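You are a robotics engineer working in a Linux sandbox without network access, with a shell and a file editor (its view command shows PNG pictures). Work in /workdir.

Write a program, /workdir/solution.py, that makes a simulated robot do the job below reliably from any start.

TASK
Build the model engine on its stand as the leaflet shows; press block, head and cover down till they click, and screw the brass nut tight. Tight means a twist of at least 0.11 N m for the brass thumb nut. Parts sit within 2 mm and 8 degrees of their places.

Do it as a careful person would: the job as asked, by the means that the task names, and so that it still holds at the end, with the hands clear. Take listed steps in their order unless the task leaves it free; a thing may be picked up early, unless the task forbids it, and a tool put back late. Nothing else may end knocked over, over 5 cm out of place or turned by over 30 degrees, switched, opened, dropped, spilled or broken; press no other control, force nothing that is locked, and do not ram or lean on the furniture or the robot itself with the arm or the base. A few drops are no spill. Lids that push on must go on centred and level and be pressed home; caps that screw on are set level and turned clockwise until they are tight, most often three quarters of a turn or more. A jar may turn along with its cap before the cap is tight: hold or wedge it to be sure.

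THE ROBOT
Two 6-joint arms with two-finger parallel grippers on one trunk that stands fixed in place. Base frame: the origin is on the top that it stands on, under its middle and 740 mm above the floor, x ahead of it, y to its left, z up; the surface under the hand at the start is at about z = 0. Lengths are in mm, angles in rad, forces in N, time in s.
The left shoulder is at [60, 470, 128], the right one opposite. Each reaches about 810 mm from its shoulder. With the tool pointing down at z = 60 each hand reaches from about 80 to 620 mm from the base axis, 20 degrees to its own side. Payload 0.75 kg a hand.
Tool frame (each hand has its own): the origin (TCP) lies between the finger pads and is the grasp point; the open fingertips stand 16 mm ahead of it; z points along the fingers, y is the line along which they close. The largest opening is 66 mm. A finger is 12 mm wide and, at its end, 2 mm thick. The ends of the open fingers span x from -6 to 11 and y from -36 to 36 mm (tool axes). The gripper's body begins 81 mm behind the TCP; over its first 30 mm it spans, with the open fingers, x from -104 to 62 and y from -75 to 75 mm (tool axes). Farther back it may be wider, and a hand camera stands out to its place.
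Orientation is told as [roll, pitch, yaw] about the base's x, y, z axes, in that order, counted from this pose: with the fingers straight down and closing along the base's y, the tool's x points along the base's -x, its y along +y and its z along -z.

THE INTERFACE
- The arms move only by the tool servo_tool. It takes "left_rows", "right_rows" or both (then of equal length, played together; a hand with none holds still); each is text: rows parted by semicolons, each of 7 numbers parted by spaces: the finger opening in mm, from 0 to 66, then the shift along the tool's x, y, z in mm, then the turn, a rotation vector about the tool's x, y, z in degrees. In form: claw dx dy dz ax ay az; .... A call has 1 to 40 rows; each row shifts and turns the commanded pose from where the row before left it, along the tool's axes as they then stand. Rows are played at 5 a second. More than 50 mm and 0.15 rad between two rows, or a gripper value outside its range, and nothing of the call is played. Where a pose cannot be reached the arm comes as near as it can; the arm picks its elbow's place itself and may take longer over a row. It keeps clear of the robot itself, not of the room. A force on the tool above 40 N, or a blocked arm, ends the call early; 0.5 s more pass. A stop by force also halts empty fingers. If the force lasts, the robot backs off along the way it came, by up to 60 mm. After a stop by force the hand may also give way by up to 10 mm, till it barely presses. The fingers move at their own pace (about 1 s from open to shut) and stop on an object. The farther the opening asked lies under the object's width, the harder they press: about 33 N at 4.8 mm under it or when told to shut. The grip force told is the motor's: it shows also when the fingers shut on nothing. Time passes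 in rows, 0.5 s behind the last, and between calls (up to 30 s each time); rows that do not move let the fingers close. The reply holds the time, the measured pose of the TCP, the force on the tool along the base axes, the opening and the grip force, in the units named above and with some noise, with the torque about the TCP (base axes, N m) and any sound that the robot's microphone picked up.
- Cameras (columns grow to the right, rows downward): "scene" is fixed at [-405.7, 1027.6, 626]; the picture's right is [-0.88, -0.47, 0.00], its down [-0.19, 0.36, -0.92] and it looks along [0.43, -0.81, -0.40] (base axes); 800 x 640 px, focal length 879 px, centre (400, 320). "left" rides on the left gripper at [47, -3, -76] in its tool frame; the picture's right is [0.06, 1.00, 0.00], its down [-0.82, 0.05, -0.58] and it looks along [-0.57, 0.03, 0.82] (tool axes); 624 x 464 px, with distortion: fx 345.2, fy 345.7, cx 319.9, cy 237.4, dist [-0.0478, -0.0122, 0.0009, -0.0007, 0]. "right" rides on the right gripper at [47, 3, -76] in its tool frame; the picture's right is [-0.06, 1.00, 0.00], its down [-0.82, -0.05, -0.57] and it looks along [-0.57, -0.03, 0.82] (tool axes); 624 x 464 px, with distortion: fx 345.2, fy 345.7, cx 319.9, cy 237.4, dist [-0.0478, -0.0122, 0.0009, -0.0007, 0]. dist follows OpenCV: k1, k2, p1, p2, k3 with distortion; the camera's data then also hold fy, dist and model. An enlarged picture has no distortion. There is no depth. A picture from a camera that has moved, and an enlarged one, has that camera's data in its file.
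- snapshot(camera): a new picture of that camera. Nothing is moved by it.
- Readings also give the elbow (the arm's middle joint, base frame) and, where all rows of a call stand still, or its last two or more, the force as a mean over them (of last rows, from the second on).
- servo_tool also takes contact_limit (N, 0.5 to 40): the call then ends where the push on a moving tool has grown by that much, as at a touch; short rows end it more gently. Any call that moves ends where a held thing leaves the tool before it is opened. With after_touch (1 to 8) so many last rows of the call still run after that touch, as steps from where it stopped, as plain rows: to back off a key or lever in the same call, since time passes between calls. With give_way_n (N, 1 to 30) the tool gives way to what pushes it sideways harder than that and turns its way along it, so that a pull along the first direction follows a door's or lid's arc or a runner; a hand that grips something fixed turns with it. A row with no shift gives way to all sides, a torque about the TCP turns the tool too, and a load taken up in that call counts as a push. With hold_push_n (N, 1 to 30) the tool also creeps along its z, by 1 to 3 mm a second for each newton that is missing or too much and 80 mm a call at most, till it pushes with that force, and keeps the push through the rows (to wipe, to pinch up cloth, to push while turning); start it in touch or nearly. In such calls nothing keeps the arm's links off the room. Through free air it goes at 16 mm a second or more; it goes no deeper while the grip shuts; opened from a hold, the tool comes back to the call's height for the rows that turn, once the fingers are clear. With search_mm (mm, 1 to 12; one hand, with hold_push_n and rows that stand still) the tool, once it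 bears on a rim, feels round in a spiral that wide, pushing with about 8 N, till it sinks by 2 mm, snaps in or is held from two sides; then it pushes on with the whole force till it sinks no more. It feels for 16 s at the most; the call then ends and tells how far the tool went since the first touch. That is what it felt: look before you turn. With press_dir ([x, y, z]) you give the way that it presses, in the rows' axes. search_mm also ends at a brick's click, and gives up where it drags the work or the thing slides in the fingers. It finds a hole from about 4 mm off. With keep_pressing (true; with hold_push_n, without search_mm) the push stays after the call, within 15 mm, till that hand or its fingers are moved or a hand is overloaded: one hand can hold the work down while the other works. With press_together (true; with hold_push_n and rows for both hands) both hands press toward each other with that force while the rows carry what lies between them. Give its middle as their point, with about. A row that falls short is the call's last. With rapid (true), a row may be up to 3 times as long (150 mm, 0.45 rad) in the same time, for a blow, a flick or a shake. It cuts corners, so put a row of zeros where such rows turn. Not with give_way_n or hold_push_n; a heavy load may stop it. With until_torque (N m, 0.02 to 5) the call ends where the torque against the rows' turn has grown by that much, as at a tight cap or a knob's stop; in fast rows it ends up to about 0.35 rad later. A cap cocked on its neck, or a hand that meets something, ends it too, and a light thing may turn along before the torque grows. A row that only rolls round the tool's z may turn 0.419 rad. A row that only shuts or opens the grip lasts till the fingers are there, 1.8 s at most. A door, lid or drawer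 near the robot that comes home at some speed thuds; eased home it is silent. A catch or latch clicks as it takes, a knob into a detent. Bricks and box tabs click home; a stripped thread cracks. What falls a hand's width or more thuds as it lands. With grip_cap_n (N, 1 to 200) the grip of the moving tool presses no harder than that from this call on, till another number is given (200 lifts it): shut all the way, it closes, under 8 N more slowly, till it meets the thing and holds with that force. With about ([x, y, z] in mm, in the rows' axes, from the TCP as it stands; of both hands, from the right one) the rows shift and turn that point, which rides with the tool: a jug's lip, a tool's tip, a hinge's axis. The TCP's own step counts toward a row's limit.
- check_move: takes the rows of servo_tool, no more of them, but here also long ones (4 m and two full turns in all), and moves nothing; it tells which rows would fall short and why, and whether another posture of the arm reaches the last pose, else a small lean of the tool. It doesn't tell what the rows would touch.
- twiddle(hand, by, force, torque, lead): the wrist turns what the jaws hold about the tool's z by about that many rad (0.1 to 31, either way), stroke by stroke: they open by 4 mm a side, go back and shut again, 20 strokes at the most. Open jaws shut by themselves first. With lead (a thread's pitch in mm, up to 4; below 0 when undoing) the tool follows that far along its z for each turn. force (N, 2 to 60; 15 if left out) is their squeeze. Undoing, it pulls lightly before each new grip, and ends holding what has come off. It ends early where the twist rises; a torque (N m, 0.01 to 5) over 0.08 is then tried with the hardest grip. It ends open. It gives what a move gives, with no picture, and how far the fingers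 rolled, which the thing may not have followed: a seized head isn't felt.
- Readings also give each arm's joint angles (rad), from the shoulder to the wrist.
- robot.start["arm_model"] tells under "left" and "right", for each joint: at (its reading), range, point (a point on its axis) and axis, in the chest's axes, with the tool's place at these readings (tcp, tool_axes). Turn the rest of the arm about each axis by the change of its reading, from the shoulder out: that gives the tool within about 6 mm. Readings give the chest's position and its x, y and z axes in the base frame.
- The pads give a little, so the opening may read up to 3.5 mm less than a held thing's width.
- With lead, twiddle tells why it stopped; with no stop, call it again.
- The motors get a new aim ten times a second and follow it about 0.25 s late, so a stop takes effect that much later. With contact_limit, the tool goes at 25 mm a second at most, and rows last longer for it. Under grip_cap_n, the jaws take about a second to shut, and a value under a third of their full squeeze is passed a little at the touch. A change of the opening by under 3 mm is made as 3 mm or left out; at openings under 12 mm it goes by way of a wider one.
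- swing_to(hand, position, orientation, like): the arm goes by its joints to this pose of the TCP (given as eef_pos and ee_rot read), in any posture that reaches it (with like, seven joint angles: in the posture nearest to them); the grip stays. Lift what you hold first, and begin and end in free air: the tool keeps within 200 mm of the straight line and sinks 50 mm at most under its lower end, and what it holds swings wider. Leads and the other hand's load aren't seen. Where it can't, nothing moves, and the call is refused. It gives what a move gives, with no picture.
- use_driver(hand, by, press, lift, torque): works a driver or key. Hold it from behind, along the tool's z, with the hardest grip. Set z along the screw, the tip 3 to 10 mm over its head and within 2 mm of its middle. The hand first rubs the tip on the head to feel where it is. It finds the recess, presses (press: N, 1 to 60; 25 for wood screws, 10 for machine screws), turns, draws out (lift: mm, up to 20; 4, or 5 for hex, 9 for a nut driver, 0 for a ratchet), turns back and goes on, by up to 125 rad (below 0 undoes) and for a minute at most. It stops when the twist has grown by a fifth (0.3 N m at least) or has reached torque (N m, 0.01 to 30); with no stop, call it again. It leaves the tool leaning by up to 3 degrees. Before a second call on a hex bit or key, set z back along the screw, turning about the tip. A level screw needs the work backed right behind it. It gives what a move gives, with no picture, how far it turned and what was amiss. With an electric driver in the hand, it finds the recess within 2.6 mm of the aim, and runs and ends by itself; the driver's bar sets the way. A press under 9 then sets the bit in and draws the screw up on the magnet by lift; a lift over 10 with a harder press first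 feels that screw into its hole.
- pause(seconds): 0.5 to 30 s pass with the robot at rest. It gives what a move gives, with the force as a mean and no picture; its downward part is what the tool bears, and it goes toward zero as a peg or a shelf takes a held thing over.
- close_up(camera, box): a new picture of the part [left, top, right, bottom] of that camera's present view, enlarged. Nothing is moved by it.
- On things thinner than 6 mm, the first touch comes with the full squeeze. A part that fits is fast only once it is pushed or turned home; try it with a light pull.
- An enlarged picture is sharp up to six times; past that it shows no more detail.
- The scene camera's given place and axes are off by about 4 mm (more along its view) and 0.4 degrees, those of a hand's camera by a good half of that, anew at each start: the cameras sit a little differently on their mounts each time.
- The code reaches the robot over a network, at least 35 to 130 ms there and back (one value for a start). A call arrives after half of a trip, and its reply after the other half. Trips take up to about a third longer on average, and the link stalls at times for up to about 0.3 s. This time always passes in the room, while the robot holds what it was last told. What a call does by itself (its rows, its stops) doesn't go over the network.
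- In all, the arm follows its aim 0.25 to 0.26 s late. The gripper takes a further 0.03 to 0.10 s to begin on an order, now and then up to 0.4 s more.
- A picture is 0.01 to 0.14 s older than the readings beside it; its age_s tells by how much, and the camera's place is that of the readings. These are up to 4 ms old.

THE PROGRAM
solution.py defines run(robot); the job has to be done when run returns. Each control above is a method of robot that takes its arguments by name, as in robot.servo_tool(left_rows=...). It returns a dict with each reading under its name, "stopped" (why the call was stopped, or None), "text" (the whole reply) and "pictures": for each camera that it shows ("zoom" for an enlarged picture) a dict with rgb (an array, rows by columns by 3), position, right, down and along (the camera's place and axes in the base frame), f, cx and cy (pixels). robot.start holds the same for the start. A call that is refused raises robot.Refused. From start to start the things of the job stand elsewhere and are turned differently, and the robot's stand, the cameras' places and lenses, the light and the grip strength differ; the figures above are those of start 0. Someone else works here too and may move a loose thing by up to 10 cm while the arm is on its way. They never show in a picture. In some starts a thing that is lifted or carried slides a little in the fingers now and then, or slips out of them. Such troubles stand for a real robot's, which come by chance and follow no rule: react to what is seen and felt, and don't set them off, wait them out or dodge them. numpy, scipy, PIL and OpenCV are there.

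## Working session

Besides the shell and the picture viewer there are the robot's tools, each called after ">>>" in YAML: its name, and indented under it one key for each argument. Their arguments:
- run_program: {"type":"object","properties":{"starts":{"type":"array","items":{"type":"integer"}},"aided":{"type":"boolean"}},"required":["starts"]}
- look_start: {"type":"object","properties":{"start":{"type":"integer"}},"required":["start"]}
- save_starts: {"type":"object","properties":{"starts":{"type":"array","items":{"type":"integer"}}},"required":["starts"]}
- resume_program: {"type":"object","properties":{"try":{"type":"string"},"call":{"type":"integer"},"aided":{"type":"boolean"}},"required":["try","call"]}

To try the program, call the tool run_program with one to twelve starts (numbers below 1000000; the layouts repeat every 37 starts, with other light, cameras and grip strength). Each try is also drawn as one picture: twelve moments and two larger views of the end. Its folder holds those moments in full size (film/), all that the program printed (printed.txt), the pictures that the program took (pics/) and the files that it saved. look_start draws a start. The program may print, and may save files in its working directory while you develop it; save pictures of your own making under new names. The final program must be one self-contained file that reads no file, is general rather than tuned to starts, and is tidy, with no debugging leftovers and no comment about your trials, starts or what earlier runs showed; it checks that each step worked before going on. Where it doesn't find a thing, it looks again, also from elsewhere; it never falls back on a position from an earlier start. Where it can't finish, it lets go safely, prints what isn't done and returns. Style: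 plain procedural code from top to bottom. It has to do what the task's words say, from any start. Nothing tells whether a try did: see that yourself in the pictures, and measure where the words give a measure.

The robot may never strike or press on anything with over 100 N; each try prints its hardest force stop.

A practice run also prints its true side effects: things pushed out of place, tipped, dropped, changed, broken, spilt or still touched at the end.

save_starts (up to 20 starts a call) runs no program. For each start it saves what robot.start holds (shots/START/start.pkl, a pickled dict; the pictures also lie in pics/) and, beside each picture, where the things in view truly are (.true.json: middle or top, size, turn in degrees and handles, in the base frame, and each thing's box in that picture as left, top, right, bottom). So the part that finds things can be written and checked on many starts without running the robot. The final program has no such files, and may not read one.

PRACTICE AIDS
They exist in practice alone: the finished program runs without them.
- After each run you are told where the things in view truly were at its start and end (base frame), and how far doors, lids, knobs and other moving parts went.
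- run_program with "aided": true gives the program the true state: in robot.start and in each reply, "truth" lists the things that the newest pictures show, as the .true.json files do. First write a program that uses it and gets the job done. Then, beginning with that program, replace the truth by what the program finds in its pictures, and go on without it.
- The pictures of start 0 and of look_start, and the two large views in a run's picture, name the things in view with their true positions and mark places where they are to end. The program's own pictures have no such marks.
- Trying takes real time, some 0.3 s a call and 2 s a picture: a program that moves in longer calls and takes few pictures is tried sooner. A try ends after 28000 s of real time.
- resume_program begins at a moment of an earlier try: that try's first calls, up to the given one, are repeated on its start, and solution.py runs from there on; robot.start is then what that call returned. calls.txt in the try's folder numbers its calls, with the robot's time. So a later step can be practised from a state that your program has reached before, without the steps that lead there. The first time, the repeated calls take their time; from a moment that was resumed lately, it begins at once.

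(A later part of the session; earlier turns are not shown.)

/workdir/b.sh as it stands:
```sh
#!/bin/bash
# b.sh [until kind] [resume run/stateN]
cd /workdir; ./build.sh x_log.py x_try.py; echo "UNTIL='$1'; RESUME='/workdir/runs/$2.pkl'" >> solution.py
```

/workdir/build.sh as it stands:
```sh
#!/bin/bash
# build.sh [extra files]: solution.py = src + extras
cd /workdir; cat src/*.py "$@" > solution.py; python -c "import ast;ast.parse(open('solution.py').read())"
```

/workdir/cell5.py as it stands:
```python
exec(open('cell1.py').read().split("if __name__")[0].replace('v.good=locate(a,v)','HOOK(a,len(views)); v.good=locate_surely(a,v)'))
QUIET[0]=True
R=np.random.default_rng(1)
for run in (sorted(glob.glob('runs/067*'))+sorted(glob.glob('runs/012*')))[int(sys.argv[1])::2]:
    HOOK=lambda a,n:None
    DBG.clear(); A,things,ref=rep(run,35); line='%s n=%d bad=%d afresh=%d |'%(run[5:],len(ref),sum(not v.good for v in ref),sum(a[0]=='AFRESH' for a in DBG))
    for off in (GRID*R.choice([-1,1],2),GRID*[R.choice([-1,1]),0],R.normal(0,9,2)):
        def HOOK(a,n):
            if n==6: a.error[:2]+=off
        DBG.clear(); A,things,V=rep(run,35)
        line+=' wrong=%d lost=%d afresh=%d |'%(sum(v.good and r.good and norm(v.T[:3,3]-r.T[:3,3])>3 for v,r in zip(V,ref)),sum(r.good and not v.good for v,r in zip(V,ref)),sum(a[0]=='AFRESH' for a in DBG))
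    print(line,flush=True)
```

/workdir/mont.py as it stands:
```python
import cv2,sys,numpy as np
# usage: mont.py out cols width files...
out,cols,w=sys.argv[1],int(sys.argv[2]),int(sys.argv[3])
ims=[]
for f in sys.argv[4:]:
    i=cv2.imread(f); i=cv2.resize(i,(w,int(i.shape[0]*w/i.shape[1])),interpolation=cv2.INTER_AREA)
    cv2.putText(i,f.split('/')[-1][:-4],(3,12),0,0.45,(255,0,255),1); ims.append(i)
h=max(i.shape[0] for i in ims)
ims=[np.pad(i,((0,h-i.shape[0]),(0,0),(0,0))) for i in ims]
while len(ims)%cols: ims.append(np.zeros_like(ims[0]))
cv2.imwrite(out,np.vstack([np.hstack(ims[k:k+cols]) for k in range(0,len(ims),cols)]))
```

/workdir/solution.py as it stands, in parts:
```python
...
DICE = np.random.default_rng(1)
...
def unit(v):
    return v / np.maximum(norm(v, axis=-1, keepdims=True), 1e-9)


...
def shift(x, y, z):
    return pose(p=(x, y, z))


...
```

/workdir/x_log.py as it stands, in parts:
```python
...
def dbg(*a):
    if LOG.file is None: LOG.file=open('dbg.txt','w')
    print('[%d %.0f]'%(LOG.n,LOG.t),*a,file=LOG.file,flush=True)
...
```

```bash
cd /workdir && sed -i 's/line=/txt=/; s/line+=/txt+=/; s/print(line/print(txt/' cell5.py && (timeout 570 python cell5.py 0 > /tmp/c0.txt 2>&1 &) ; timeout 570 python cell5.py 1; sleep 8; cat /tmp/c0.txt
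```

```text
067_start214 n=14 bad=0 afresh=0 | wrong=0 lost=0 afresh=1 | wrong=0 lost=0 afresh=1 | wrong=0 lost=0 afresh=1 |
067_start31 n=14 bad=0 afresh=0 | wrong=0 lost=0 afresh=1 | wrong=0 lost=0 afresh=1 | wrong=0 lost=0 afresh=0 |
067_start66 n=14 bad=0 afresh=0 | wrong=0 lost=1 afresh=1 | wrong=0 lost=1 afresh=1 | wrong=0 lost=0 afresh=0 |
067_start8 n=14 bad=0 afresh=0 | wrong=0 lost=0 afresh=1 | wrong=0 lost=0 afresh=1 | wrong=1 lost=0 afresh=0 |
012_start11 n=14 bad=0 afresh=0 | wrong=0 lost=0 afresh=1 | wrong=0 lost=0 afresh=1 | wrong=0 lost=0 afresh=0 |
012_start14 n=14 bad=0 afresh=0 | wrong=0 lost=0 afresh=1 | wrong=0 lost=0 afresh=1 | wrong=0 lost=0 afresh=0 |
012_start28 n=14 bad=0 afresh=0 | wrong=0 lost=0 afresh=1 | wrong=0 lost=0 afresh=1 | wrong=0 lost=0 afresh=1 |
012_start34 n=14 bad=1 afresh=1 | wrong=0 lost=0 afresh=2 | wrong=0 lost=0 afresh=2 | wrong=0 lost=0 afresh=1 |
012_start7 n=14 bad=0 afresh=0 | wrong=0 lost=1 afresh=1 | wrong=0 lost=1 afresh=1 | wrong=0 lost=0 afresh=1 |
012_start9 n=14 bad=0 afresh=0 | wrong=0 lost=0 afresh=1 | wrong=0 lost=0 afresh=1 | wrong=0 lost=0 afresh=1 |
067_start19 n=14 bad=0 afresh=0 | wrong=0 lost=1 afresh=1 | wrong=0 lost=1 afresh=1 | wrong=0 lost=0 afresh=0 |
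067_start29 n=14 bad=0 afresh=0 | wrong=0 lost=0 afresh=1 | wrong=0 lost=0 afresh=1 | wrong=0 lost=0 afresh=0 |
067_start4 n=14 bad=0 afresh=0 | wrong=0 lost=0 afresh=1 | wrong=0 lost=0 afresh=1 | wrong=0 lost=0 afresh=0 |
067_start78 n=14 bad=0 afresh=0 | wrong=0 lost=0 afresh=1 | wrong=0 lost=0 afresh=1 | wrong=0 lost=0 afresh=0 |
012_start10 n=14 bad=0 afresh=0 | wrong=0 lost=0 afresh=1 | wrong=0 lost=0 afresh=1 | wrong=0 lost=0 afresh=0 |
012_start12 n=14 bad=0 afresh=0 | wrong=0 lost=1 afresh=1 | wrong=0 lost=1 afresh=1 | wrong=0 lost=0 afresh=0 |
012_start17 n=14 bad=0 afresh=0 | wrong=0 lost=0 afresh=1 | wrong=0 lost=0 afresh=1 | wrong=0 lost=0 afresh=1 |
012_start30 n=14 bad=0 afresh=0 | wrong=0 lost=0 afresh=1 | wrong=0 lost=0 afresh=1 | wrong=0 lost=0 afresh=0 |
012_start6 n=14 bad=0 afresh=0 | wrong=0 lost=0 afresh=1 | wrong=0 lost=0 afresh=1 | wrong=0 lost=1 afresh=1 |
012_start8 n=11 bad=0 afresh=0 | wrong=0 lost=0 afresh=1 | wrong=0 lost=0 afresh=1 | wrong=0 lost=0 afresh=1 |
```

```bash
cd /workdir && cp -r src old/src_c15 && ./b.sh && cat >> solution.py <<'EOF'
_lower=lower; MISS=[1.6]
def lower(arm,goal,entry):
    if arm.held.kind=='nut' and goal[2,3]>150 and MISS: goal=shift(*MISS.pop()*unit(DICE.normal(size=2)),0)@goal; dbg('MISAIM')
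    return _lower(arm,goal,entry)
EOF
python -c "exec(open('solution.py').read())"; tail -6 solution.py
```

```text
UNTIL=RESUME=None
UNTIL=''; RESUME='/workdir/runs/.pkl'
_lower=lower; MISS=[1.6]
def lower(arm,goal,entry):
    if arm.held.kind=='nut' and goal[2,3]>150 and MISS: goal=shift(*MISS.pop()*unit(DICE.normal(size=2)),0)@goal; dbg('MISAIM')
    return _lower(arm,goal,entry)
```

>>> run_program:
  starts: [209,214,223,224,226,227,229,230,231,233]
  aided: true

```text
start 209: the program ran to its end; ended at 2084 s after 1307 calls; force stops 0; side effects: none; picture: runs/068_start209/film.png
truly, at the start (base frame, mm): crankshaft middle [288.0, 315.0, 27.0], turned 168.0 degrees; piston middle [149.0, 284.0, 22.0], turned 168.0 degrees; piston middle [78.0, 308.0, 21.0], turned -34.0 degrees; piston middle [184.0, 122.0, 33.0], turned 105.0 degrees; piston middle [177.0, 334.0, 23.0], turned 52.0 degrees; camshaft middle [158.0, -208.0, 25.0], turned -90.0 degrees; camshaft middle [208.0, -208.0, 25.0], turned -90.0 degrees; spark plug boot middle [71.0, -225.0, 23.0], turned 172.0 degrees; spark plug boot middle [243.0, -325.0, 13.0], turned 100.0 degrees; spark plug boot middle [36.0, -277.0, 7.0], turned -75.0 degrees; spark plug boot middle [105.0, -314.0, 23.0], turned -70.0 degrees; air cleaner middle [360.0, -274.0, 17.0], turned -98.0 degrees; cylinder block middle [286.0, 198.0, 37.0], turned 129.0 degrees; cylinder head middle [311.0, 45.0, 39.0], turned -90.0 degrees; cam cover middle [310.0, -125.0, 24.0], turned -90.0 degrees; brass thumb nut middle [253.0, -284.0, 17.0], turned -63.0 degrees
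truly, at the end (base frame, mm): crankshaft middle [149.0, 5.0, 68.0], turned -90.0 degrees; camshaft middle [134.0, -3.0, 167.0], turned -90.0 degrees; camshaft middle [162.0, -3.0, 167.0], turned -90.0 degrees; spark plug boot middle [149.0, 48.0, 189.0], turned 90.0 degrees; spark plug boot middle [149.0, 20.0, 189.0], turned -165.0 degrees; spark plug boot middle [148.0, -37.0, 189.0], turned 7.0 degrees; spark plug boot middle [148.0, -8.0, 189.0], turned -173.0 degrees; air cleaner middle [206.0, 5.0, 171.0], turned -70.0 degrees; cylinder block middle [148.0, 5.0, 106.0], turned -90.0 degrees; cylinder head middle [171.0, 5.0, 163.0], turned -90.0 degrees; cam cover middle [148.0, 5.0, 172.0], turned -90.0 degrees; brass thumb nut middle [206.0, 5.0, 185.0], turned 47.0 degrees; engine leaflet middle [486.0, 37.0, 133.0], turned -90.0 degrees
The block has clicked home.
The head has clicked home.
The cover has clicked home.
The nut has taken a twist of 0.21 N m.
All parts are fitted.
The nut is tight.

start 214: the program ran to its end; ended at 2080 s after 1279 calls; force stops 0; side effects: none; picture: runs/068_start214/film.png
truly, at the start (base frame, mm): crankshaft middle [185.0, 223.0, 34.0], turned -90.0 degrees; piston middle [112.0, 290.0, 36.0], turned -90.0 degrees; piston middle [84.0, 248.0, 22.0], turned -171.0 degrees; piston middle [238.0, 306.0, 22.0], turned -5.0 degrees; piston middle [59.0, 177.0, 23.0], turned 118.0 degrees; camshaft middle [158.0, -208.0, 25.0], turned -90.0 degrees; camshaft middle [208.0, -208.0, 25.0], turned -90.0 degrees; spark plug boot middle [233.0, 168.0, 23.0], turned -136.0 degrees; spark plug boot middle [294.0, -356.0, 13.0], turned -60.0 degrees; air cleaner middle [220.0, -329.0, 13.0],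 turned -82.0 degrees; cylinder block middle [290.0, 223.0, 48.0], turned -90.0 degrees; cylinder head middle [311.0, 45.0, 39.0], turned -90.0 degrees; cam cover middle [320.0, -135.0, 24.0], turned -90.0 degrees; brass thumb nut middle [264.0, -122.0, 17.0], turned 177.0 degrees; engine leaflet middle [489.0, -58.0, 133.0], turned -92.0 degrees; engine project board middle [220.0, 5.0, 20.0], turned -90.0 degrees
truly, at the end (base frame, mm): crankshaft middle [149.0, 4.0, 68.0], turned -90.0 degrees; camshaft middle [135.0, -3.0, 167.0], turned -90.0 degrees; camshaft middle [163.0, -4.0, 167.0], turned -90.0 degrees; spark plug boot middle [149.0, 47.0, 189.0], turned -123.0 degrees; spark plug boot middle [149.0, -37.0, 189.0], turned -70.0 degrees; spark plug boot middle [149.0, 19.0, 189.0], turned -11.0 degrees; spark plug boot middle [149.0, -9.0, 189.0], turned 178.0 degrees; air cleaner middle [207.0, 5.0, 171.0], turned 168.0 degrees; cylinder block middle [149.0, 5.0, 106.0], turned -90.0 degrees; cylinder head middle [172.0, 5.0, 163.0], turned -90.0 degrees; cam cover middle [149.0, 5.0, 172.0], turned -90.0 degrees; brass thumb nut middle [207.0, 5.0, 185.0], turned 160.0 degrees; engine leaflet middle [489.0, -58.0, 133.0], turned -92.0 degrees; folded blue t-shirt middle [160.0, 703.0, 31.0], turned -89.0 degrees
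The block has clicked home.
Setback: the head has moved
The head has clicked home.
The cover has clicked home.
The nut has taken a twist of 0.18 N m.
All parts are fitted.
The nut is tight.

start 223: the program ran to its end; ended at 1866 s after 1191 calls; force stops 0; side effects: none; picture: runs/068_start223/film.png
truly, at the start (base frame, mm): crankshaft middle [185.0, 223.0, 34.0], turned -90.0 degrees; piston middle [134.0, 330.0, 21.0], turned 35.0 degrees; piston middle [112.0, 242.0, 36.0], turned -90.0 degrees; piston middle [355.0, 240.0, 22.0], turned -98.0 degrees; piston middle [235.0, 372.0, 12.0], turned 40.0 degrees; camshaft middle [158.0, -208.0, 25.0], turned -90.0 degrees; camshaft middle [112.0, -330.0, 9.0], turned -2.0 degrees; spark plug boot middle [78.0, -174.0, 23.0], turned -80.0 degrees; spark plug boot middle [79.0, -36.0, 23.0], turned 32.0 degrees; spark plug boot middle [102.0, -214.0, 25.0], turned -90.0 degrees; spark plug boot middle [102.0, -256.0, 25.0], turned -90.0 degrees; air cleaner middle [384.0, -328.0, 13.0], turned -21.0 degrees; cylinder block middle [290.0, 223.0, 48.0], turned -90.0 degrees; cylinder head middle [311.0, 45.0, 39.0], turned -90.0 degrees; cam cover middle [320.0, -135.0, 24.0], turned -90.0 degrees; brass thumb nut middle [237.0, -313.0, 17.0], turned 69.0 degrees
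truly, at the end (base frame, mm): crankshaft middle [148.0, 4.0, 68.0], turned -89.0 degrees; camshaft middle [162.0, -3.0, 167.0], turned -89.0 degrees; camshaft middle [134.0, -3.0, 167.0], turned -90.0 degrees; spark plug boot middle [147.0, 47.0, 189.0], turned -28.0 degrees; spark plug boot middle [148.0, -37.0, 189.0], turned -17.0 degrees; spark plug boot middle [148.0, 19.0, 189.0], turned 1.0 degrees; spark plug boot middle [148.0, -8.0, 189.0], turned -22.0 degrees; air cleaner middle [206.0, 6.0, 171.0], turned 19.0 degrees; cylinder block middle [148.0, 5.0, 106.0], turned -89.0 degrees; cylinder head middle [171.0, 5.0, 163.0], turned -89.0 degrees; cam cover middle [148.0, 5.0, 172.0], turned -89.0 degrees; brass thumb nut middle [206.0, 6.0, 185.0], turned 14.0 degrees; engine leaflet middle [491.0, -7.0, 133.0], turned -90.0 degrees; folded blue t-shirt middle [160.0, 703.0, 31.0], turned -89.0 degrees
The block has clicked home.
The head has clicked home.
The cover has clicked home.
The nut has taken a twist of 0.20 N m.
All parts are fitted.
The nut is tight.

start 224: the program ran to its end; ended at 2238 s after 1369 calls; force stops 0; side effects: none; picture: runs/068_start224/film.png
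truly, at the start (base frame, mm): crankshaft middle [248.0, 232.0, 28.0], turned -96.0 degrees; piston middle [152.0, 220.0, 21.0], turned -161.0 degrees; piston middle [148.0, 329.0, 14.0], turned 166.0 degrees; piston middle [60.0, 245.0, 14.0], turned -104.0 degrees; piston middle [146.0, 139.0, 21.0], turned -9.0 degrees; camshaft middle [158.0, -208.0, 25.0], turned -90.0 degrees; camshaft middle [268.0, -333.0, 13.0], turned 28.0 degrees; spark plug boot middle [244.0, -187.0, 23.0], turned -170.0 degrees; spark plug boot middle [80.0, 158.0, 23.0], turned -9.0 degrees; air cleaner middle [378.0, -294.0, 15.0], turned 133.0 degrees; cylinder block middle [340.0, 195.0, 37.0], turned -87.0 degrees; cylinder head middle [311.0, 45.0, 39.0], turned -90.0 degrees; cam cover middle [320.0, -135.0, 24.0], turned -90.0 degrees; brass thumb nut middle [261.0, -141.0, 17.0], turned -22.0 degrees; engine leaflet middle [485.0, 5.0, 133.0], turned -90.0 degrees; engine project board middle [220.0, 5.0, 20.0], turned -90.0 degrees
truly, at the end (base frame, mm): crankshaft middle [150.0, 3.0, 68.0], turned -91.0 degrees; camshaft middle [163.0, -6.0, 167.0], turned -91.0 degrees; camshaft middle [135.0, -6.0, 167.0], turned -91.0 degrees; spark plug boot middle [149.0, 17.0, 189.0], turned 152.0 degrees; spark plug boot middle [149.0, 45.0, 189.0], turned -39.0 degrees; spark plug boot middle [149.0, -10.0, 189.0], turned -119.0 degrees; spark plug boot middle [149.0, -39.0, 189.0], turned -162.0 degrees; air cleaner middle [207.0, 2.0, 171.0], turned 138.0 degrees; cylinder block middle [149.0, 3.0, 106.0], turned -91.0 degrees; cylinder head middle [172.0, 3.0, 163.0], turned -91.0 degrees; cam cover middle [149.0, 3.0, 172.0], turned -91.0 degrees; brass thumb nut middle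 [207.0, 3.0, 185.0], turned -20.0 degrees; engine leaflet middle [485.0, 5.0, 133.0], turned -90.0 degrees
The block has clicked home.
The head has clicked home.
Setback: the cover has slipped from the fingers
The cover has clicked home.
The nut has taken a twist of 0.17 N m.
All parts are fitted.
The nut is tight.

start 226: the program ran to its end; ended at 2809 s after 1681 calls; force stops 0; side effects: none; picture: runs/068_start226/film.png
truly, at the start (base frame, mm): crankshaft middle [185.0, 223.0, 34.0], turned -90.0 degrees; piston middle [112.0, 290.0, 36.0], turned -90.0 degrees; piston middle [186.0, 410.0, 23.0], turned -125.0 degrees; piston middle [70.0, 319.0, 22.0], turned 81.0 degrees; piston middle [81.0, 160.0, 22.0], turned -10.0 degrees; camshaft middle [158.0, -209.0, 25.0], turned -90.0 degrees; camshaft middle [208.0, -209.0, 25.0], turned -90.0 degrees; spark plug boot middle [109.0, -321.0, 13.0], turned 14.0 degrees; spark plug boot middle [73.0, -113.0, 23.0], turned 96.0 degrees; spark plug boot middle [98.0, -283.0, 23.0], turned 170.0 degrees; spark plug boot middle [102.0, -256.0, 25.0], turned -90.0 degrees; air cleaner middle [330.0, -302.0, 17.0], turned -119.0 degrees; cylinder block middle [299.0, 217.0, 37.0], turned 104.0 degrees; cylinder head middle [311.0, 45.0, 39.0], turned -90.0 degrees; cam cover middle [300.0, -137.0, 24.0], turned -67.0 degrees; brass thumb nut middle [266.0, -326.0, 8.0], turned -83.0 degrees
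truly, at the end (base frame, mm): crankshaft middle [149.0, 6.0, 68.0], turned -90.0 degrees; camshaft middle [135.0, -3.0, 167.0], turned -90.0 degrees; camshaft middle [163.0, -3.0, 167.0], turned -90.0 degrees; spark plug boot middle [150.0, -36.0, 189.0], turned 127.0 degrees; spark plug boot middle [149.0, 47.0, 189.0], turned 175.0 degrees; spark plug boot middle [149.0, 19.0, 189.0], turned -86.0 degrees; spark plug boot middle [149.0, -9.0, 189.0], turned 10.0 degrees; air cleaner middle [207.0, 5.0, 171.0], turned -165.0 degrees; cylinder block middle [149.0, 5.0, 106.0], turned -90.0 degrees; cylinder head middle [172.0, 5.0, 163.0], turned -90.0 degrees; cam cover middle [149.0, 5.0, 172.0], turned -90.0 degrees; brass thumb nut middle [207.0, 5.0, 185.0], turned 15.0 degrees; engine leaflet middle [492.0, -12.0, 133.0], turned -91.0 degrees; folded blue t-shirt middle [160.0, 703.0, 31.0], turned -89.0 degrees
Setback: the block has moved
The block has clicked home.
Setback: no loose piston is to be seen
Setback: the piston is not where it was
Setback: the piston is not where it was
Setback: the piston is not where it was
Setback: the piston is not where it was
Setback: the piston is not where it was
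The head has clicked home.
The cover has clicked home.
The nut has taken a twist of 0.20 N m.
All parts are fitted.
The nut is tight.

start 227: the program ran to its end; ended at 1774 s after 1126 calls; force stops 0; side effects: none; picture: runs/068_start227/film.png
truly, at the start (base frame, mm): crankshaft middle [235.0, 223.0, 34.0], turned -90.0 degrees; piston middle [162.0, 290.0, 36.0], turned -90.0 degrees; piston middle [162.0, 242.0, 36.0], turned -90.0 degrees; piston middle [305.0, 324.0, 22.0], turned 52.0 degrees; piston middle [112.0, 303.0, 23.0], turned 114.0 degrees; camshaft middle [208.0, -208.0, 25.0], turned -90.0 degrees; camshaft middle [258.0, -208.0, 25.0], turned -90.0 degrees; spark plug boot middle [121.0, -148.0, 23.0], turned 140.0 degrees; spark plug boot middle [124.0, 174.0, 23.0], turned 134.0 degrees; spark plug boot middle [184.0, -252.0, 17.0], turned -86.0 degrees; spark plug boot middle [170.0, -313.0, 23.0], turned -43.0 degrees; air cleaner middle [371.0, -287.0, 17.0], turned 35.0 degrees; cylinder block middle [340.0, 223.0, 48.0], turned -90.0 degrees; cylinder head middle [361.0, 45.0, 39.0], turned -90.0 degrees; cam cover middle [364.0, -147.0, 24.0], turned -57.0 degrees; brass thumb nut middle [107.0, -234.0, 13.0], turned -89.0 degrees
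truly, at the end (base frame, mm): crankshaft middle [198.0, 5.0, 68.0], turned -90.0 degrees; camshaft middle [212.0, -3.0, 167.0], turned -90.0 degrees; spark plug boot middle [198.0, 20.0, 189.0], turned -173.0 degrees; spark plug boot middle [198.0, 48.0, 189.0], turned 175.0 degrees; spark plug boot middle [198.0, -36.0, 189.0], turned -107.0 degrees; spark plug boot middle [198.0, -8.0, 189.0], turned -137.0 degrees; air cleaner middle [256.0, 5.0, 171.0], turned 105.0 degrees; cylinder block middle [198.0, 6.0, 106.0], turned -90.0 degrees; cylinder head middle [221.0, 6.0, 163.0], turned -90.0 degrees; cam cover middle [198.0, 6.0, 172.0], turned -90.0 degrees; brass thumb nut middle [256.0, 6.0, 185.0], turned -77.0 degrees; engine project board middle [270.0, 5.0, 20.0], turned -90.0 degrees
The block has clicked home.
Setback: the piston has moved
Setback: the piston is not where it was
The head has clicked home.
The cover has clicked home.
The nut has taken a twist of 0.22 N m.
All parts are fitted.
The nut is tight.

start 229: the program ran to its end; ended at 1895 s after 1218 calls; force stops 0; side effects: none; picture: runs/068_start229/film.png
truly, at the start (base frame, mm): crankshaft middle [285.0, 223.0, 34.0], turned -90.0 degrees; piston middle [212.0, 290.0, 36.0], turned -90.0 degrees; piston middle [212.0, 242.0, 36.0], turned -90.0 degrees; piston middle [179.0, 152.0, 22.0], turned -19.0 degrees; piston middle [378.0, 324.0, 22.0], turned 81.0 degrees; camshaft middle [258.0, -209.0, 25.0], turned -90.0 degrees; camshaft middle [361.0, -148.0, 19.0], turned -87.0 degrees; spark plug boot middle [230.0, -114.0, 23.0], turned 56.0 degrees; spark plug boot middle [365.0, -26.0, 23.0], turned 74.0 degrees; spark plug boot middle [202.0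, -214.0, 25.0], turned -90.0 degrees; spark plug boot middle [223.0, -258.0, 23.0], turned 0.0 degrees; air cleaner middle [442.0, -297.0, 17.0], turned -66.0 degrees; cylinder block middle [390.0, 223.0, 48.0], turned -90.0 degrees; cylinder head middle [409.0, 68.0, 39.0], turned 95.0 degrees; cam cover middle [420.0, -135.0, 24.0], turned -90.0 degrees; brass thumb nut middle [354.0, -309.0, 17.0], turned -37.0 degrees
truly, at the end (base frame, mm): crankshaft middle [248.0, 5.0, 68.0], turned -90.0 degrees; camshaft middle [262.0, -3.0, 167.0], turned -90.0 degrees; camshaft middle [234.0, -2.0, 167.0], turned -90.0 degrees; spark plug boot middle [248.0, 20.0, 189.0], turned 58.0 degrees; spark plug boot middle [248.0, 48.0, 189.0], turned 79.0 degrees; spark plug boot middle [248.0, -36.0, 189.0], turned -51.0 degrees; spark plug boot middle [248.0, -8.0, 189.0], turned -50.0 degrees; air cleaner middle [306.0, 6.0, 171.0], turned -89.0 degrees; cylinder block middle [248.0, 6.0, 106.0], turned -90.0 degrees; cylinder head middle [271.0, 6.0, 163.0], turned -90.0 degrees; cam cover middle [248.0, 6.0, 172.0], turned -90.0 degrees; brass thumb nut middle [306.0, 6.0, 185.0], turned -115.0 degrees; engine project board middle [320.0, 5.0, 20.0], turned -90.0 degrees
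Setback: the crank is not where it was
The block has clicked home.
The head has clicked home.
The cover has clicked home.
Setback: the cleaner has slid too far in the fingers
The nut has taken a twist of 0.18 N m.
All parts are fitted.
The nut is tight.

start 230: the program ran to its end; ended at 1985 s after 1254 calls; force stops 0; side effects: none; picture: runs/068_start230/film.png
truly, at the start (base frame, mm): crankshaft middle [285.0, 223.0, 34.0], turned -90.0 degrees; piston middle [212.0, 290.0, 36.0], turned -90.0 degrees; piston middle [180.0, 249.0, 22.0], turned -23.0 degrees; piston middle [360.0, -53.0, 22.0], turned 178.0 degrees; piston middle [172.0, -135.0, 22.0], turned -2.0 degrees; camshaft middle [258.0, -208.0, 25.0], turned -90.0 degrees; camshaft middle [308.0, -208.0, 25.0], turned -90.0 degrees; spark plug boot middle [352.0, -211.0, 23.0], turned 20.0 degrees; spark plug boot middle [365.0, -98.0, 23.0], turned 131.0 degrees; spark plug boot middle [276.0, -312.0, 23.0], turned 68.0 degrees; spark plug boot middle [226.0, -280.0, 23.0], turned -72.0 degrees; air cleaner middle [454.0, -250.0, 17.0], turned 160.0 degrees; cylinder block middle [390.0, 223.0, 48.0], turned -90.0 degrees; cylinder head middle [411.0, 45.0, 39.0], turned -90.0 degrees; cam cover middle [420.0, -135.0, 24.0], turned -90.0 degrees; brass thumb nut middle [155.0, -240.0, 7.0], turned 169.0 degrees
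truly, at the end (base frame, mm): crankshaft middle [249.0, 6.0, 68.0], turned -90.0 degrees; spark plug boot middle [249.0, 48.0, 189.0], turned -30.0 degrees; spark plug boot middle [249.0, 19.0, 189.0], turned 171.0 degrees; spark plug boot middle [249.0, -9.0, 189.0], turned -25.0 degrees; spark plug boot middle [249.0, -36.0, 189.0], turned -109.0 degrees; air cleaner middle [307.0, 6.0, 171.0], turned 20.0 degrees; cylinder block middle [249.0, 5.0, 106.0], turned -90.0 degrees; cylinder head middle [271.0, 5.0, 163.0], turned -90.0 degrees; cam cover middle [249.0, 5.0, 172.0], turned -90.0 degrees; brass thumb nut middle [307.0, 5.0, 185.0], turned 70.0 degrees; folded blue t-shirt middle [260.0, 703.0, 31.0], turned -89.0 degrees; folded blue t-shirt middle [263.0, 707.0, 10.0], turned -91.0 degrees; engine project board middle [320.0, 5.0, 20.0], turned -90.0 degrees; engine stand middle [264.0, 5.0, 76.0], turned -90.0 degrees
The block has clicked home.
The head has clicked home.
The cover has clicked home.
The nut has taken a twist of 0.16 N m.
All parts are fitted.
The nut is tight.

start 231: the program ran to its end; ended at 1940 s after 1263 calls; force stops 0; side effects: none; picture: runs/068_start231/film.png
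truly, at the start (base frame, mm): crankshaft middle [185.0, 223.0, 34.0], turned -90.0 degrees; piston middle [112.0, 290.0, 36.0], turned -90.0 degrees; piston middle [112.0, 242.0, 36.0], turned -90.0 degrees; piston middle [112.0, 194.0, 36.0], turned -90.0 degrees; piston middle [60.0, 220.0, 23.0], turned -113.0 degrees; camshaft middle [158.0, -208.0, 25.0], turned -90.0 degrees; camshaft middle [208.0, -208.0, 25.0], turned -90.0 degrees; spark plug boot middle [157.0, 158.0, 17.0], turned 48.0 degrees; spark plug boot middle [256.0, -109.0, 23.0], turned 156.0 degrees; spark plug boot middle [123.0, -222.0, 23.0], turned -175.0 degrees; spark plug boot middle [102.0, -256.0, 25.0], turned -90.0 degrees; air cleaner middle [350.0, -259.0, 17.0], turned -15.0 degrees; cylinder block middle [303.0, 175.0, 37.0], turned 5.0 degrees; cylinder head middle [311.0, 45.0, 39.0], turned -90.0 degrees; cam cover middle [320.0, -135.0, 24.0], turned -90.0 degrees; brass thumb nut middle [275.0, -241.0, 17.0], turned 150.0 degrees
truly, at the end (base frame, mm): crankshaft middle [148.0, 5.0, 68.0], turned -90.0 degrees; camshaft middle [134.0, -2.0, 167.0], turned -90.0 degrees; spark plug boot middle [148.0, -37.0, 189.0], turned 60.0 degrees; spark plug boot middle [149.0, 47.0, 189.0], turned -96.0 degrees; spark plug boot middle [148.0, 20.0, 189.0], turned 131.0 degrees; spark plug boot middle [148.0, -9.0, 189.0], turned 10.0 degrees; air cleaner middle [206.0, 5.0, 171.0], turned 29.0 degrees; cylinder block middle [148.0, 5.0, 106.0], turned -90.0 degrees; cylinder head middle [171.0, 5.0, 163.0], turned -90.0 degrees; cam cover middle [148.0, 5.0, 172.0], turned -90.0 degrees; brass thumb nut middle [206.0, 5.0, 185.0], turned 62.0 degrees; engine leaflet middle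 [496.0, -15.0, 133.0], turned -91.0 degrees
Setback: the block has moved
Setback: the block is not where it was
The block has clicked home.
The head has clicked home.
The cover has clicked home.
The nut has taken a twist of 0.20 N m.
All parts are fitted.
The nut is tight.

start 233: the program ran to its end; ended at 890 s after 476 calls; force stops 0; side effects: none; picture: runs/068_start233/film.png
truly, at the start (base frame, mm): crankshaft middle [335.0, 173.0, 34.0], turned -90.0 degrees; piston middle [301.0, 176.0, 30.0], turned 80.0 degrees; piston middle [330.0, 277.0, 17.0], turned -124.0 degrees; piston middle [232.0, 288.0, 23.0], turned 176.0 degrees; piston middle [298.0, 126.0, 28.0], turned -108.0 degrees; camshaft middle [308.0, -258.0, 25.0], turned -90.0 degrees; camshaft middle [358.0, -258.0, 25.0], turned -90.0 degrees; spark plug boot middle [493.0, -325.0, 23.0], turned 15.0 degrees; spark plug boot middle [291.0, -169.0, 23.0], turned 175.0 degrees; spark plug boot middle [252.0, -264.0, 25.0], turned -90.0 degrees; spark plug boot middle [244.0, -349.0, 23.0], turned 82.0 degrees; air cleaner middle [310.0, -380.0, 13.0], turned -135.0 degrees; cylinder block middle [440.0, 173.0, 48.0], turned -90.0 degrees; cylinder head middle [461.0, -5.0, 39.0], turned -90.0 degrees; cam cover middle [459.0, -162.0, 24.0], turned -48.0 degrees; brass thumb nut middle [556.0, -272.0, 7.0], turned 59.0 degrees
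truly, at the end (base frame, mm): crankshaft middle [299.0, -44.0, 68.0], turned -90.0 degrees; piston middle [323.0, 129.0, 33.0], turned -42.0 degrees; piston middle [298.0, -31.0, 110.0], turned -50.0 degrees; piston middle [298.0, -3.0, 110.0], turned 41.0 degrees; piston middle [292.0, 106.0, 22.0], turned 11.0 degrees; camshaft middle [308.0, -258.0, 25.0], turned -90.0 degrees; camshaft middle [358.0, -258.0, 25.0], turned -90.0 degrees; spark plug boot middle [493.0, -325.0, 23.0], turned 15.0 degrees; spark plug boot middle [291.0, -169.0, 23.0], turned 175.0 degrees; spark plug boot middle [252.0, -264.0, 25.0], turned -90.0 degrees; spark plug boot middle [244.0, -349.0, 23.0], turned 82.0 degrees; air cleaner middle [310.0, -380.0, 13.0], turned -135.0 degrees; cylinder block middle [298.0, -45.0, 106.0], turned -90.0 degrees; cylinder head middle [461.0, -5.0, 39.0], turned -90.0 degrees; cam cover middle [459.0, -162.0, 24.0], turned -48.0 degrees; brass thumb nut middle [556.0, -272.0, 7.0], turned 59.0 degrees
Setback: something is under the left hand
The block has clicked home.
Setback: the fingers cannot get at the piston
Setback: the fingers cannot get at the piston
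Setback: the fingers cannot get at the piston
Setback: the fingers cannot get at the piston
Setback: the fingers cannot get at the piston
Setback: the fingers cannot get at the piston
Setback: the fingers cannot get at the piston
Setback: the fingers cannot get at the piston
Setback: the fingers cannot get at the piston
Setback: the fingers cannot get at the piston
Setback: the fingers cannot get at the piston
Setback: the fingers cannot get at the piston
Setback: the fingers cannot get at the piston
Setback: the fingers cannot get at the piston
Not fitted: piston, piston, head, cam, cam, cover, boot, boot, boot, boot, cleaner, nut
The nut is not tight.
```

```bash
cd /workdir && python final.py; for d in runs/068*; do echo "$d $(grep -c AFRESH $d/dbg.txt) $(awk '/MISAIM/{f=1} /=== STEP tighten/{f=0} f' $d/dbg.txt | grep -E ' high |inspect|SETB' | sed 's/^\[[0-9 ]*\]//' | tr '\n' ';' | tr -s ' ')"; done; awk '/=== STEP piston/{n++} n>=1' runs/068_start233/dbg.txt | grep -E "PLAN|examine|STEP|stock|SETB" | head -30 | cut -c1-160; sed -n 60,130p src/70_plan.py
```

```text
unused top: {'run'}
2098 lines; long: []
runs/068_start209 2  high [ 0.55 -0.22 2.76]; high [-0.05 -0.33 -0.83]; inspect [-0.19 0.1 4.53] tilt 0.009;
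runs/068_start214 0  high [0.33 0.62 2.76]; high [-1.3 0.64 2.75]; high [ 2.06 0.43 -4.04]; inspect [-0.34 0.15 5.14] tilt 0.016;
runs/068_start223 0  high [ 0.28 -0.34 2.21]; high [-0.36 0.29 -0.82]; inspect [0.55 0.08 4.93] tilt 0.007;
runs/068_start224 0  high [-0.23 0. 2.99]; high [ 0.3 -0.55 0.4 ]; inspect [-0.03 0.2 4.72] tilt 0.016;
runs/068_start226 0  high [-0.12 -0.04 2.6 ]; high [ 0.33 -0.15 -2.08]; inspect [-0.3 0.19 4.6 ] tilt 0.014;
runs/068_start227 0  high [-0.48 -0.85 2.45]; high [ 0.17 -0.08 0.44]; inspect [ 0.05 -0.25 4.76] tilt 0.006;
runs/068_start229 0  high [ 0.05 -0.35 2.91]; high [ 0.18 0.36 -2.84]; inspect [-0.07 0.44 3.9 ] tilt 0.012;
runs/068_start230 0  high [ 0.23 -0.46 2.98]; high [ 0.45 -0.42 -1.15]; inspect [0.19 0.27 3.97] tilt 0.013;
runs/068_start231 0  high [-0.17 -0.86 -0.86]; inspect [-0.07 0.49 4.32] tilt 0.012;
runs/068_start233 0 
[271 412] === STEP piston
[278 428] examine piston [  0.6    0.54 112.61   1.  ] [-333.22 -138.05   12.79] [ 0.28  0.13 -0.98]
[278 428] PLAN piston 2.9 left 23 [-0.13 -0.14 -0.98] True
[320 486] === STEP piston
[326 498] examine piston [  0.6    0.67 130.43   0.64] [-321.44  -40.13    7.04] [ 0.39 -0.06  0.29]
[326 498] PLAN piston 3.4 left 23 [-0.29 -0.03 -0.96] True
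[390 589] === STEP piston
[397 603] examine piston [  0.71   0.72 164.17   0.  ] [-151.5   -78.02   11.84] [-0.07  0.66  1.14]
[397 603] PLAN piston 115.0 left 23 [-0.15 -0.41 -0.9 ] [   0.84   -0.54    0.   -225.89   -4.55   11.47]
[397 603] SETBACK the fingers cannot get at the piston
[403 624] examine piston [  0.73   0.68 168.43   0.  ] [-151.33  -78.06   11.46] [ 0.16 -0.05 -0.38]
[403 624] PLAN piston 95.1 left 23 [-0.15 -0.41 -0.9 ] [  -0.92    0.38    0.   -222.77    9.14   11.47]
[403 624] SETBACK the fingers cannot get at the piston
[409 646] examine piston [  0.67   0.52 128.42   0.01] [-151.7   -78.26   11.91] [-0.37 -0.19  0.45]
[409 646] PLAN piston 115.7 left 23 [-0.11 -0.57 -0.81] [   0.09   -1.      0.   -164.41   32.8    11.47]
[409 646] SETBACK the fingers cannot get at the piston
[415 667] examine piston [  0.68   0.69 159.29   0.  ] [-151.5   -78.25   11.72] [ 0.2   0.01 -0.19]
[415 667] PLAN piston 125.7 left 23 [-0.15 -0.41 -0.9 ] [   0.84   -0.54    0.   -225.79   -5.98   11.47]
[415 667] SETBACK the fingers cannot get at the piston
[421 688] examine piston [  0.69   0.65 154.17   0.  ] [-151.43  -78.22   11.52] [ 0.07  0.02 -0.2 ]
[421 688] PLAN piston 134.2 left 23 [-0.15 -0.41 -0.9 ] [  -0.92    0.38    0.   -145.28   21.55   11.47]
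[421 688] SETBACK the fingers cannot get at the piston
[427 710] examine piston [  0.68   0.61 143.04   0.  ] [-151.25  -77.93   11.39] [ 0.18  0.29 -0.13]
[427 710] PLAN piston 105.1 left 23 [-0.15 -0.41 -0.9 ] [  -0.92    0.38    0.   -174.14   28.94   11.47]
[427 710] SETBACK the fingers cannot get at the piston
[433 730] examine piston [  0.72   0.66 160.93   0.  ] [-151.52  -78.1    11.61] [-0.27 -0.17  0.22]
[433 730] PLAN piston 132.9 left 23 [-0.15 -0.41 -0.9 ] [  -0.92    0.38    0.   -201.13   16.89   11.47]
[433 730] SETBACK the fingers cannot get at the piston
[439 749] examine piston [  0.7    0.64 146.91   0.  ] [-151.64  -78.07   11.93] [-0.12  0.03  0.33]
[439 749] PLAN piston 120.4 left 23 [-0.15 -0.41 -0.9 ] [  -0.92    0.38    0.   -210.27    5.26   11.47]


def nearest_spin(kind, T, near):
    """Of the poses that come to the same thing for this part, the one that is least turned from another."""
    return T if kind in BOXES else pose(swing(near[:3, 2], T[:3, 2]) @ near[:3, :3], T[:3, 3])


def strain(arm, tools, width, things):
    """How hard it is to work at each tool pose and to get away from it: for the joints, and for want of room."""
    poses = tools.reshape(-1, 4, 4)
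    costs = np.full(len(poses), np.inf)
    index = np.flatnonzero(poses[:, 2, 2] < -0.25)
    if len(index):
        T = poses[index]
        q = posture(arm, np.stack([T, T @ shift(0, 0, -15), T @ shift(0, 0, -40), shift(0, 0, 50) @ T]))
        slack = np.where(np.ptp(q, axis=0).max(-1) < 0.7, leeway(arm, q).min(0), -1)
        able = slack > 0
        if able.any():
            room = np.array([hand_gaps(arm, stage[able], min(width, 66), things) for stage in q]).min((0, 1))
            costs[index[able]] = (0.1 / (slack[able] + 0.03) + 2 * (1 + T[able, 2, 2])
                                  + 2 * np.exp(-room / 6) + 8 * np.exp(np.minimum(-room, 50)))
    return costs.reshape(tools.shape[:-2])


def efforts(arms, kind, T, spare, things):
    """For each arm and grip: the least strain of holding the part at this pose, and the tool's pose for it."""
    widths = np.array([grip.width for grip in GRIPS[kind]])
    tools = spins(kind, T) @ np.array([[grip.tool] for grip in GRIPS[kind]])
    costs = np.zeros((len(arms), *tools.shape[:2]))
    for (table, arm), width in itertools.product(zip(costs, arms), set(widths)):
        table[widths == width] = strain(arm, tools[widths == width], width + 2 * spare, things)
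    return costs.min(2), tools[np.arange(len(tools)), costs.argmin(2)]


def clear_places(thing, things, rests, count):
    """Poses, turned every which way, in which the part could be set down on a free patch of the mat nearby."""
    form, places = SHAPES[thing.kind], []
    standing = [one for one in others(things, thing) if one.kind != "room"]
    for k in range(count):
        T = turn(Z * 2.4 * k) @ rests[k % len(rests)]
        skin = apply(T, form.skin[:, :3])
        spots = DICE.uniform(-MAT + 15 - skin.min(0)[:2], MAT - 15 - skin.max(0)[:2], (400, 2))
        poses = pose(p=np.c_[spots, np.full(400, -skin[:, 2].min())]) @ T
        room = part_gaps(thing.kind, poses, standing, 120).min(0)
        best = np.argmax(room - norm(spots - DICE.normal(thing.T[:2, 3], 15 * k), axis=1) / 25)
        if room[best] > 3:
            places.append(poses[best])
    return places


def plan(arms, thing, goal, rests=()):
    """The best way to take the part to the goal, or else to one of the rests, from where it can be taken on."""
    kind, things, spares = thing.kind, others(arms[0].things, thing), (6, 3.5)
    takes, tools = zip(*[efforts(arms, kind, thing.T, spare, things) for spare in spares])
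    takes = np.array(takes) + [grip.cost for grip in GRIPS[kind]] + 8 / np.reshape(spares, (2, 1, 1))
    puts = [np.inf + takes[0] if goal is None else efforts(arms, kind, shift(0, 0, FITS[kind].drop) @ goal, 2, things)[0]]
    for rest in rests:
        between = efforts(arms, kind, rest, 6, things)[0]
        puts.append(between + 4 + min((between + puts[0]).min(), 25))
    costs = np.array(puts)[:, None] + takes
    option, spare, side, k = np.unravel_index(costs.argmin(), costs.shape)
    width = GRIPS[kind][k].width
    return Record(cost=costs.min(), arm=arms[side], take=tools[spare][side, k], width=width,
                  opening=width + 2 * spares[spare], rest=[None, *rests][option])
```

```bash
cd /workdir && ls runs/068_start233/s*ex_piston.jpg | tail -8 | xargs python mont.py v/a.png 4 440; grep -E "stock|SETB|examine piston|AFRESH|STEP piston" runs/068_start226/dbg.txt | cut -c1-140 | sed -n 1,70p
```

```text
[33 60] stock block [-203.62   43.28   26.89] [0.57 0.77 0.74]
[33 60] stock cover [141.55  80.31   0.12] [0.4  0.54 0.74]
[33 60] stock head [-40.08  68.32  -0.88] [0.55 0.8  0.7 ]
[33 60] stock crank [-218.32  -34.9    23.94] [0.25 0.38 0.65]
[33 60] stock cleaner [306.91 110.41   6.42] [0.5  0.72 0.7 ]
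[33 60] stock cam [204.83 -61.92  15.12] [0.39 0.67 0.57]
[33 60] stock cam [204.78 -12.12  15.24] [0.36 0.63 0.57]
[33 60] stock piston [-285.36 -107.96   26.56] [0.47 0.73 0.64]
[33 60] stock piston [-155.16 -139.16   11.49] [0.34 0.66 0.51]
[33 60] stock piston [-314.37 -150.16   11.78] [0.34 0.6  0.56]
[33 60] stock piston [ 60.58 -81.2   34.98] [0.06 0.34 0.17]
[33 60] stock piston [ 75.59 -89.15  37.65] [0.05 0.24 0.2 ]
[33 60] stock piston [ 66.45 -78.87  39.7 ] [0.03 0.18 0.15]
[33 60] stock nut [331.    46.92  -2.4 ] [0.52 0.77 0.68]
[33 60] stock boot [ 117.71 -146.72   12.94] [0.46 0.72 0.64]
[33 60] stock boot [ 261.29 -117.73   15.39] [0.47 0.71 0.65]
[33 60] stock boot [ 288.14 -121.79   12.23] [0.46 0.72 0.64]
[33 60] stock boot [ 326.36 -110.74    2.44] [0.42 0.67 0.62]
[142 260] SETBACK the block has moved
[228 379] === STEP piston
[234 390] examine piston [  0.7    0.67 120.33   1.  ] [-285.07 -107.97   25.75] [ 0.28 -0.01 -0.81]
[292 471] === STEP piston
[298 481] examine piston [  0.66   0.71 168.22   0.01] [-154.96 -137.15   11.87] [0.2  2.01 0.38]
[354 573] examine piston [  0.71   0.74 197.26  -0.  ] [-204.71  -39.46   11.52] [1.92 0.42 0.69]
[402 637] === STEP piston
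[408 646] examine piston [  0.7    0.58 136.05   0.  ] [-312.24 -150.19   11.49] [ 2.13 -0.02 -0.29]
[452 719] examine piston [  0.73   0.77 190.31  -0.  ] [-150.97   38.27   11.5 ] [0.07 0.01 0.12]
[497 790] === STEP piston
[537 849] stock piston [245.3  361.53  62.3 ] [0.07 0.3  0.23]
[537 849] stock piston [-636.15 -112.78    9.23] [0.06 0.32 0.21]
[537 849] stock piston [-642.87  -95.29   17.38] [0.03 0.32 0.2 ]
[537 849] stock piston [-651.55 -109.99    5.14] [0.07 0.34 0.22]
[537 849] stock piston [533.1  363.32  13.12] [0.03 0.26 0.14]
[537 849] stock piston [287.84 359.7   36.95] [0.03 0.37 0.1 ]
[537 849] SETBACK no loose piston is to be seen
[579 942] stock piston [-299.31  374.58   25.92] [0.11 0.32 0.33]
[586 964] examine piston [0.53 0.11 8.39 0.58] [-350.23  371.83   28.46] [-50.92  -2.75   2.54]
[586 964] SETBACK the piston is not where it was
[598 982] stock piston [-249.82  377.52   37.9 ] [0.12 0.46 0.25]
[598 982] stock piston [-350.5   363.02   61.52] [0.09 0.36 0.25]
[598 982] stock piston [-249.29  378.89   34.96] [0.11 0.41 0.28]
[598 982] stock piston [-250.4   380.53   31.5 ] [0.12 0.43 0.28]
[598 982] stock piston [-345.95  368.     28.44] [0.14 0.43 0.33]
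[604 994] examine piston [ 0.55  0.19 21.8  -0.48] [-398.19  383.03   25.17] [-52.24  15.03  -3.27]
[604 994] SETBACK the piston is not where it was
[616 1017] stock piston [0. 0. 0.] [0. 0. 0.]
[616 1017] stock piston [0. 0. 0.] [0. 0. 0.]
[616 1017] stock piston [0. 0. 0.] [0. 0. 0.]
[616 1017] stock piston [0. 0. 0.] [0. 0. 0.]
[616 1017] stock piston [0. 0. 0.] [0. 0. 0.]
[616 1017] stock piston [0. 0. 0.] [0. 0. 0.]
[657 1082] stock piston [-670.88 -116.24    9.77] [0.13 0.35 0.39]
[663 1099] examine piston [ 0.5   0.09 17.87  0.82] [-689.5  -146.65   12.86] [-18.62 -30.41   3.09]
[663 1099] SETBACK the piston is not where it was
[717 1182] stock piston [-339.24  374.38   42.82] [0.11 0.4  0.26]
[717 1182] stock piston [-308.4   364.2    63.74] [0.12 0.4  0.29]
[717 1182] stock piston [308.87 370.68   6.  ] [0.05 0.27 0.19]
[717 1182] stock piston [-308.22  361.43   69.39] [0.12 0.39 0.3 ]
[724 1217] examine piston [ 0.58  0.09 12.06 -0.6 ] [-357.2   350.37   61.37] [-48.97 -11.06  -8.02]
[724 1217] SETBACK the piston is not where it was
[736 1246] stock piston [0. 0. 0.] [0. 0. 0.]
[736 1246] stock piston [0. 0. 0.] [0. 0. 0.]
[736 1246] stock piston [0. 0. 0.] [0. 0. 0.]
[736 1246] stock piston [0. 0. 0.] [0. 0. 0.]
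[736 1246] stock piston [0. 0. 0.] [0. 0. 0.]
[736 1246] stock piston [0. 0. 0.] [0. 0. 0.]
[777 1309] stock piston [-520.32  367.59   34.54] [0.11 0.38 0.32]
[783 1327] examine piston [ 0.57  0.1  13.   -0.39] [-571.7   373.72   53.64] [-51.38   6.13  19.1 ]
[783 1327] SETBACK the piston is not where it was
[795 1342] stock piston [-436.23  375.69   23.01] [0.11 0.38 0.29]
```

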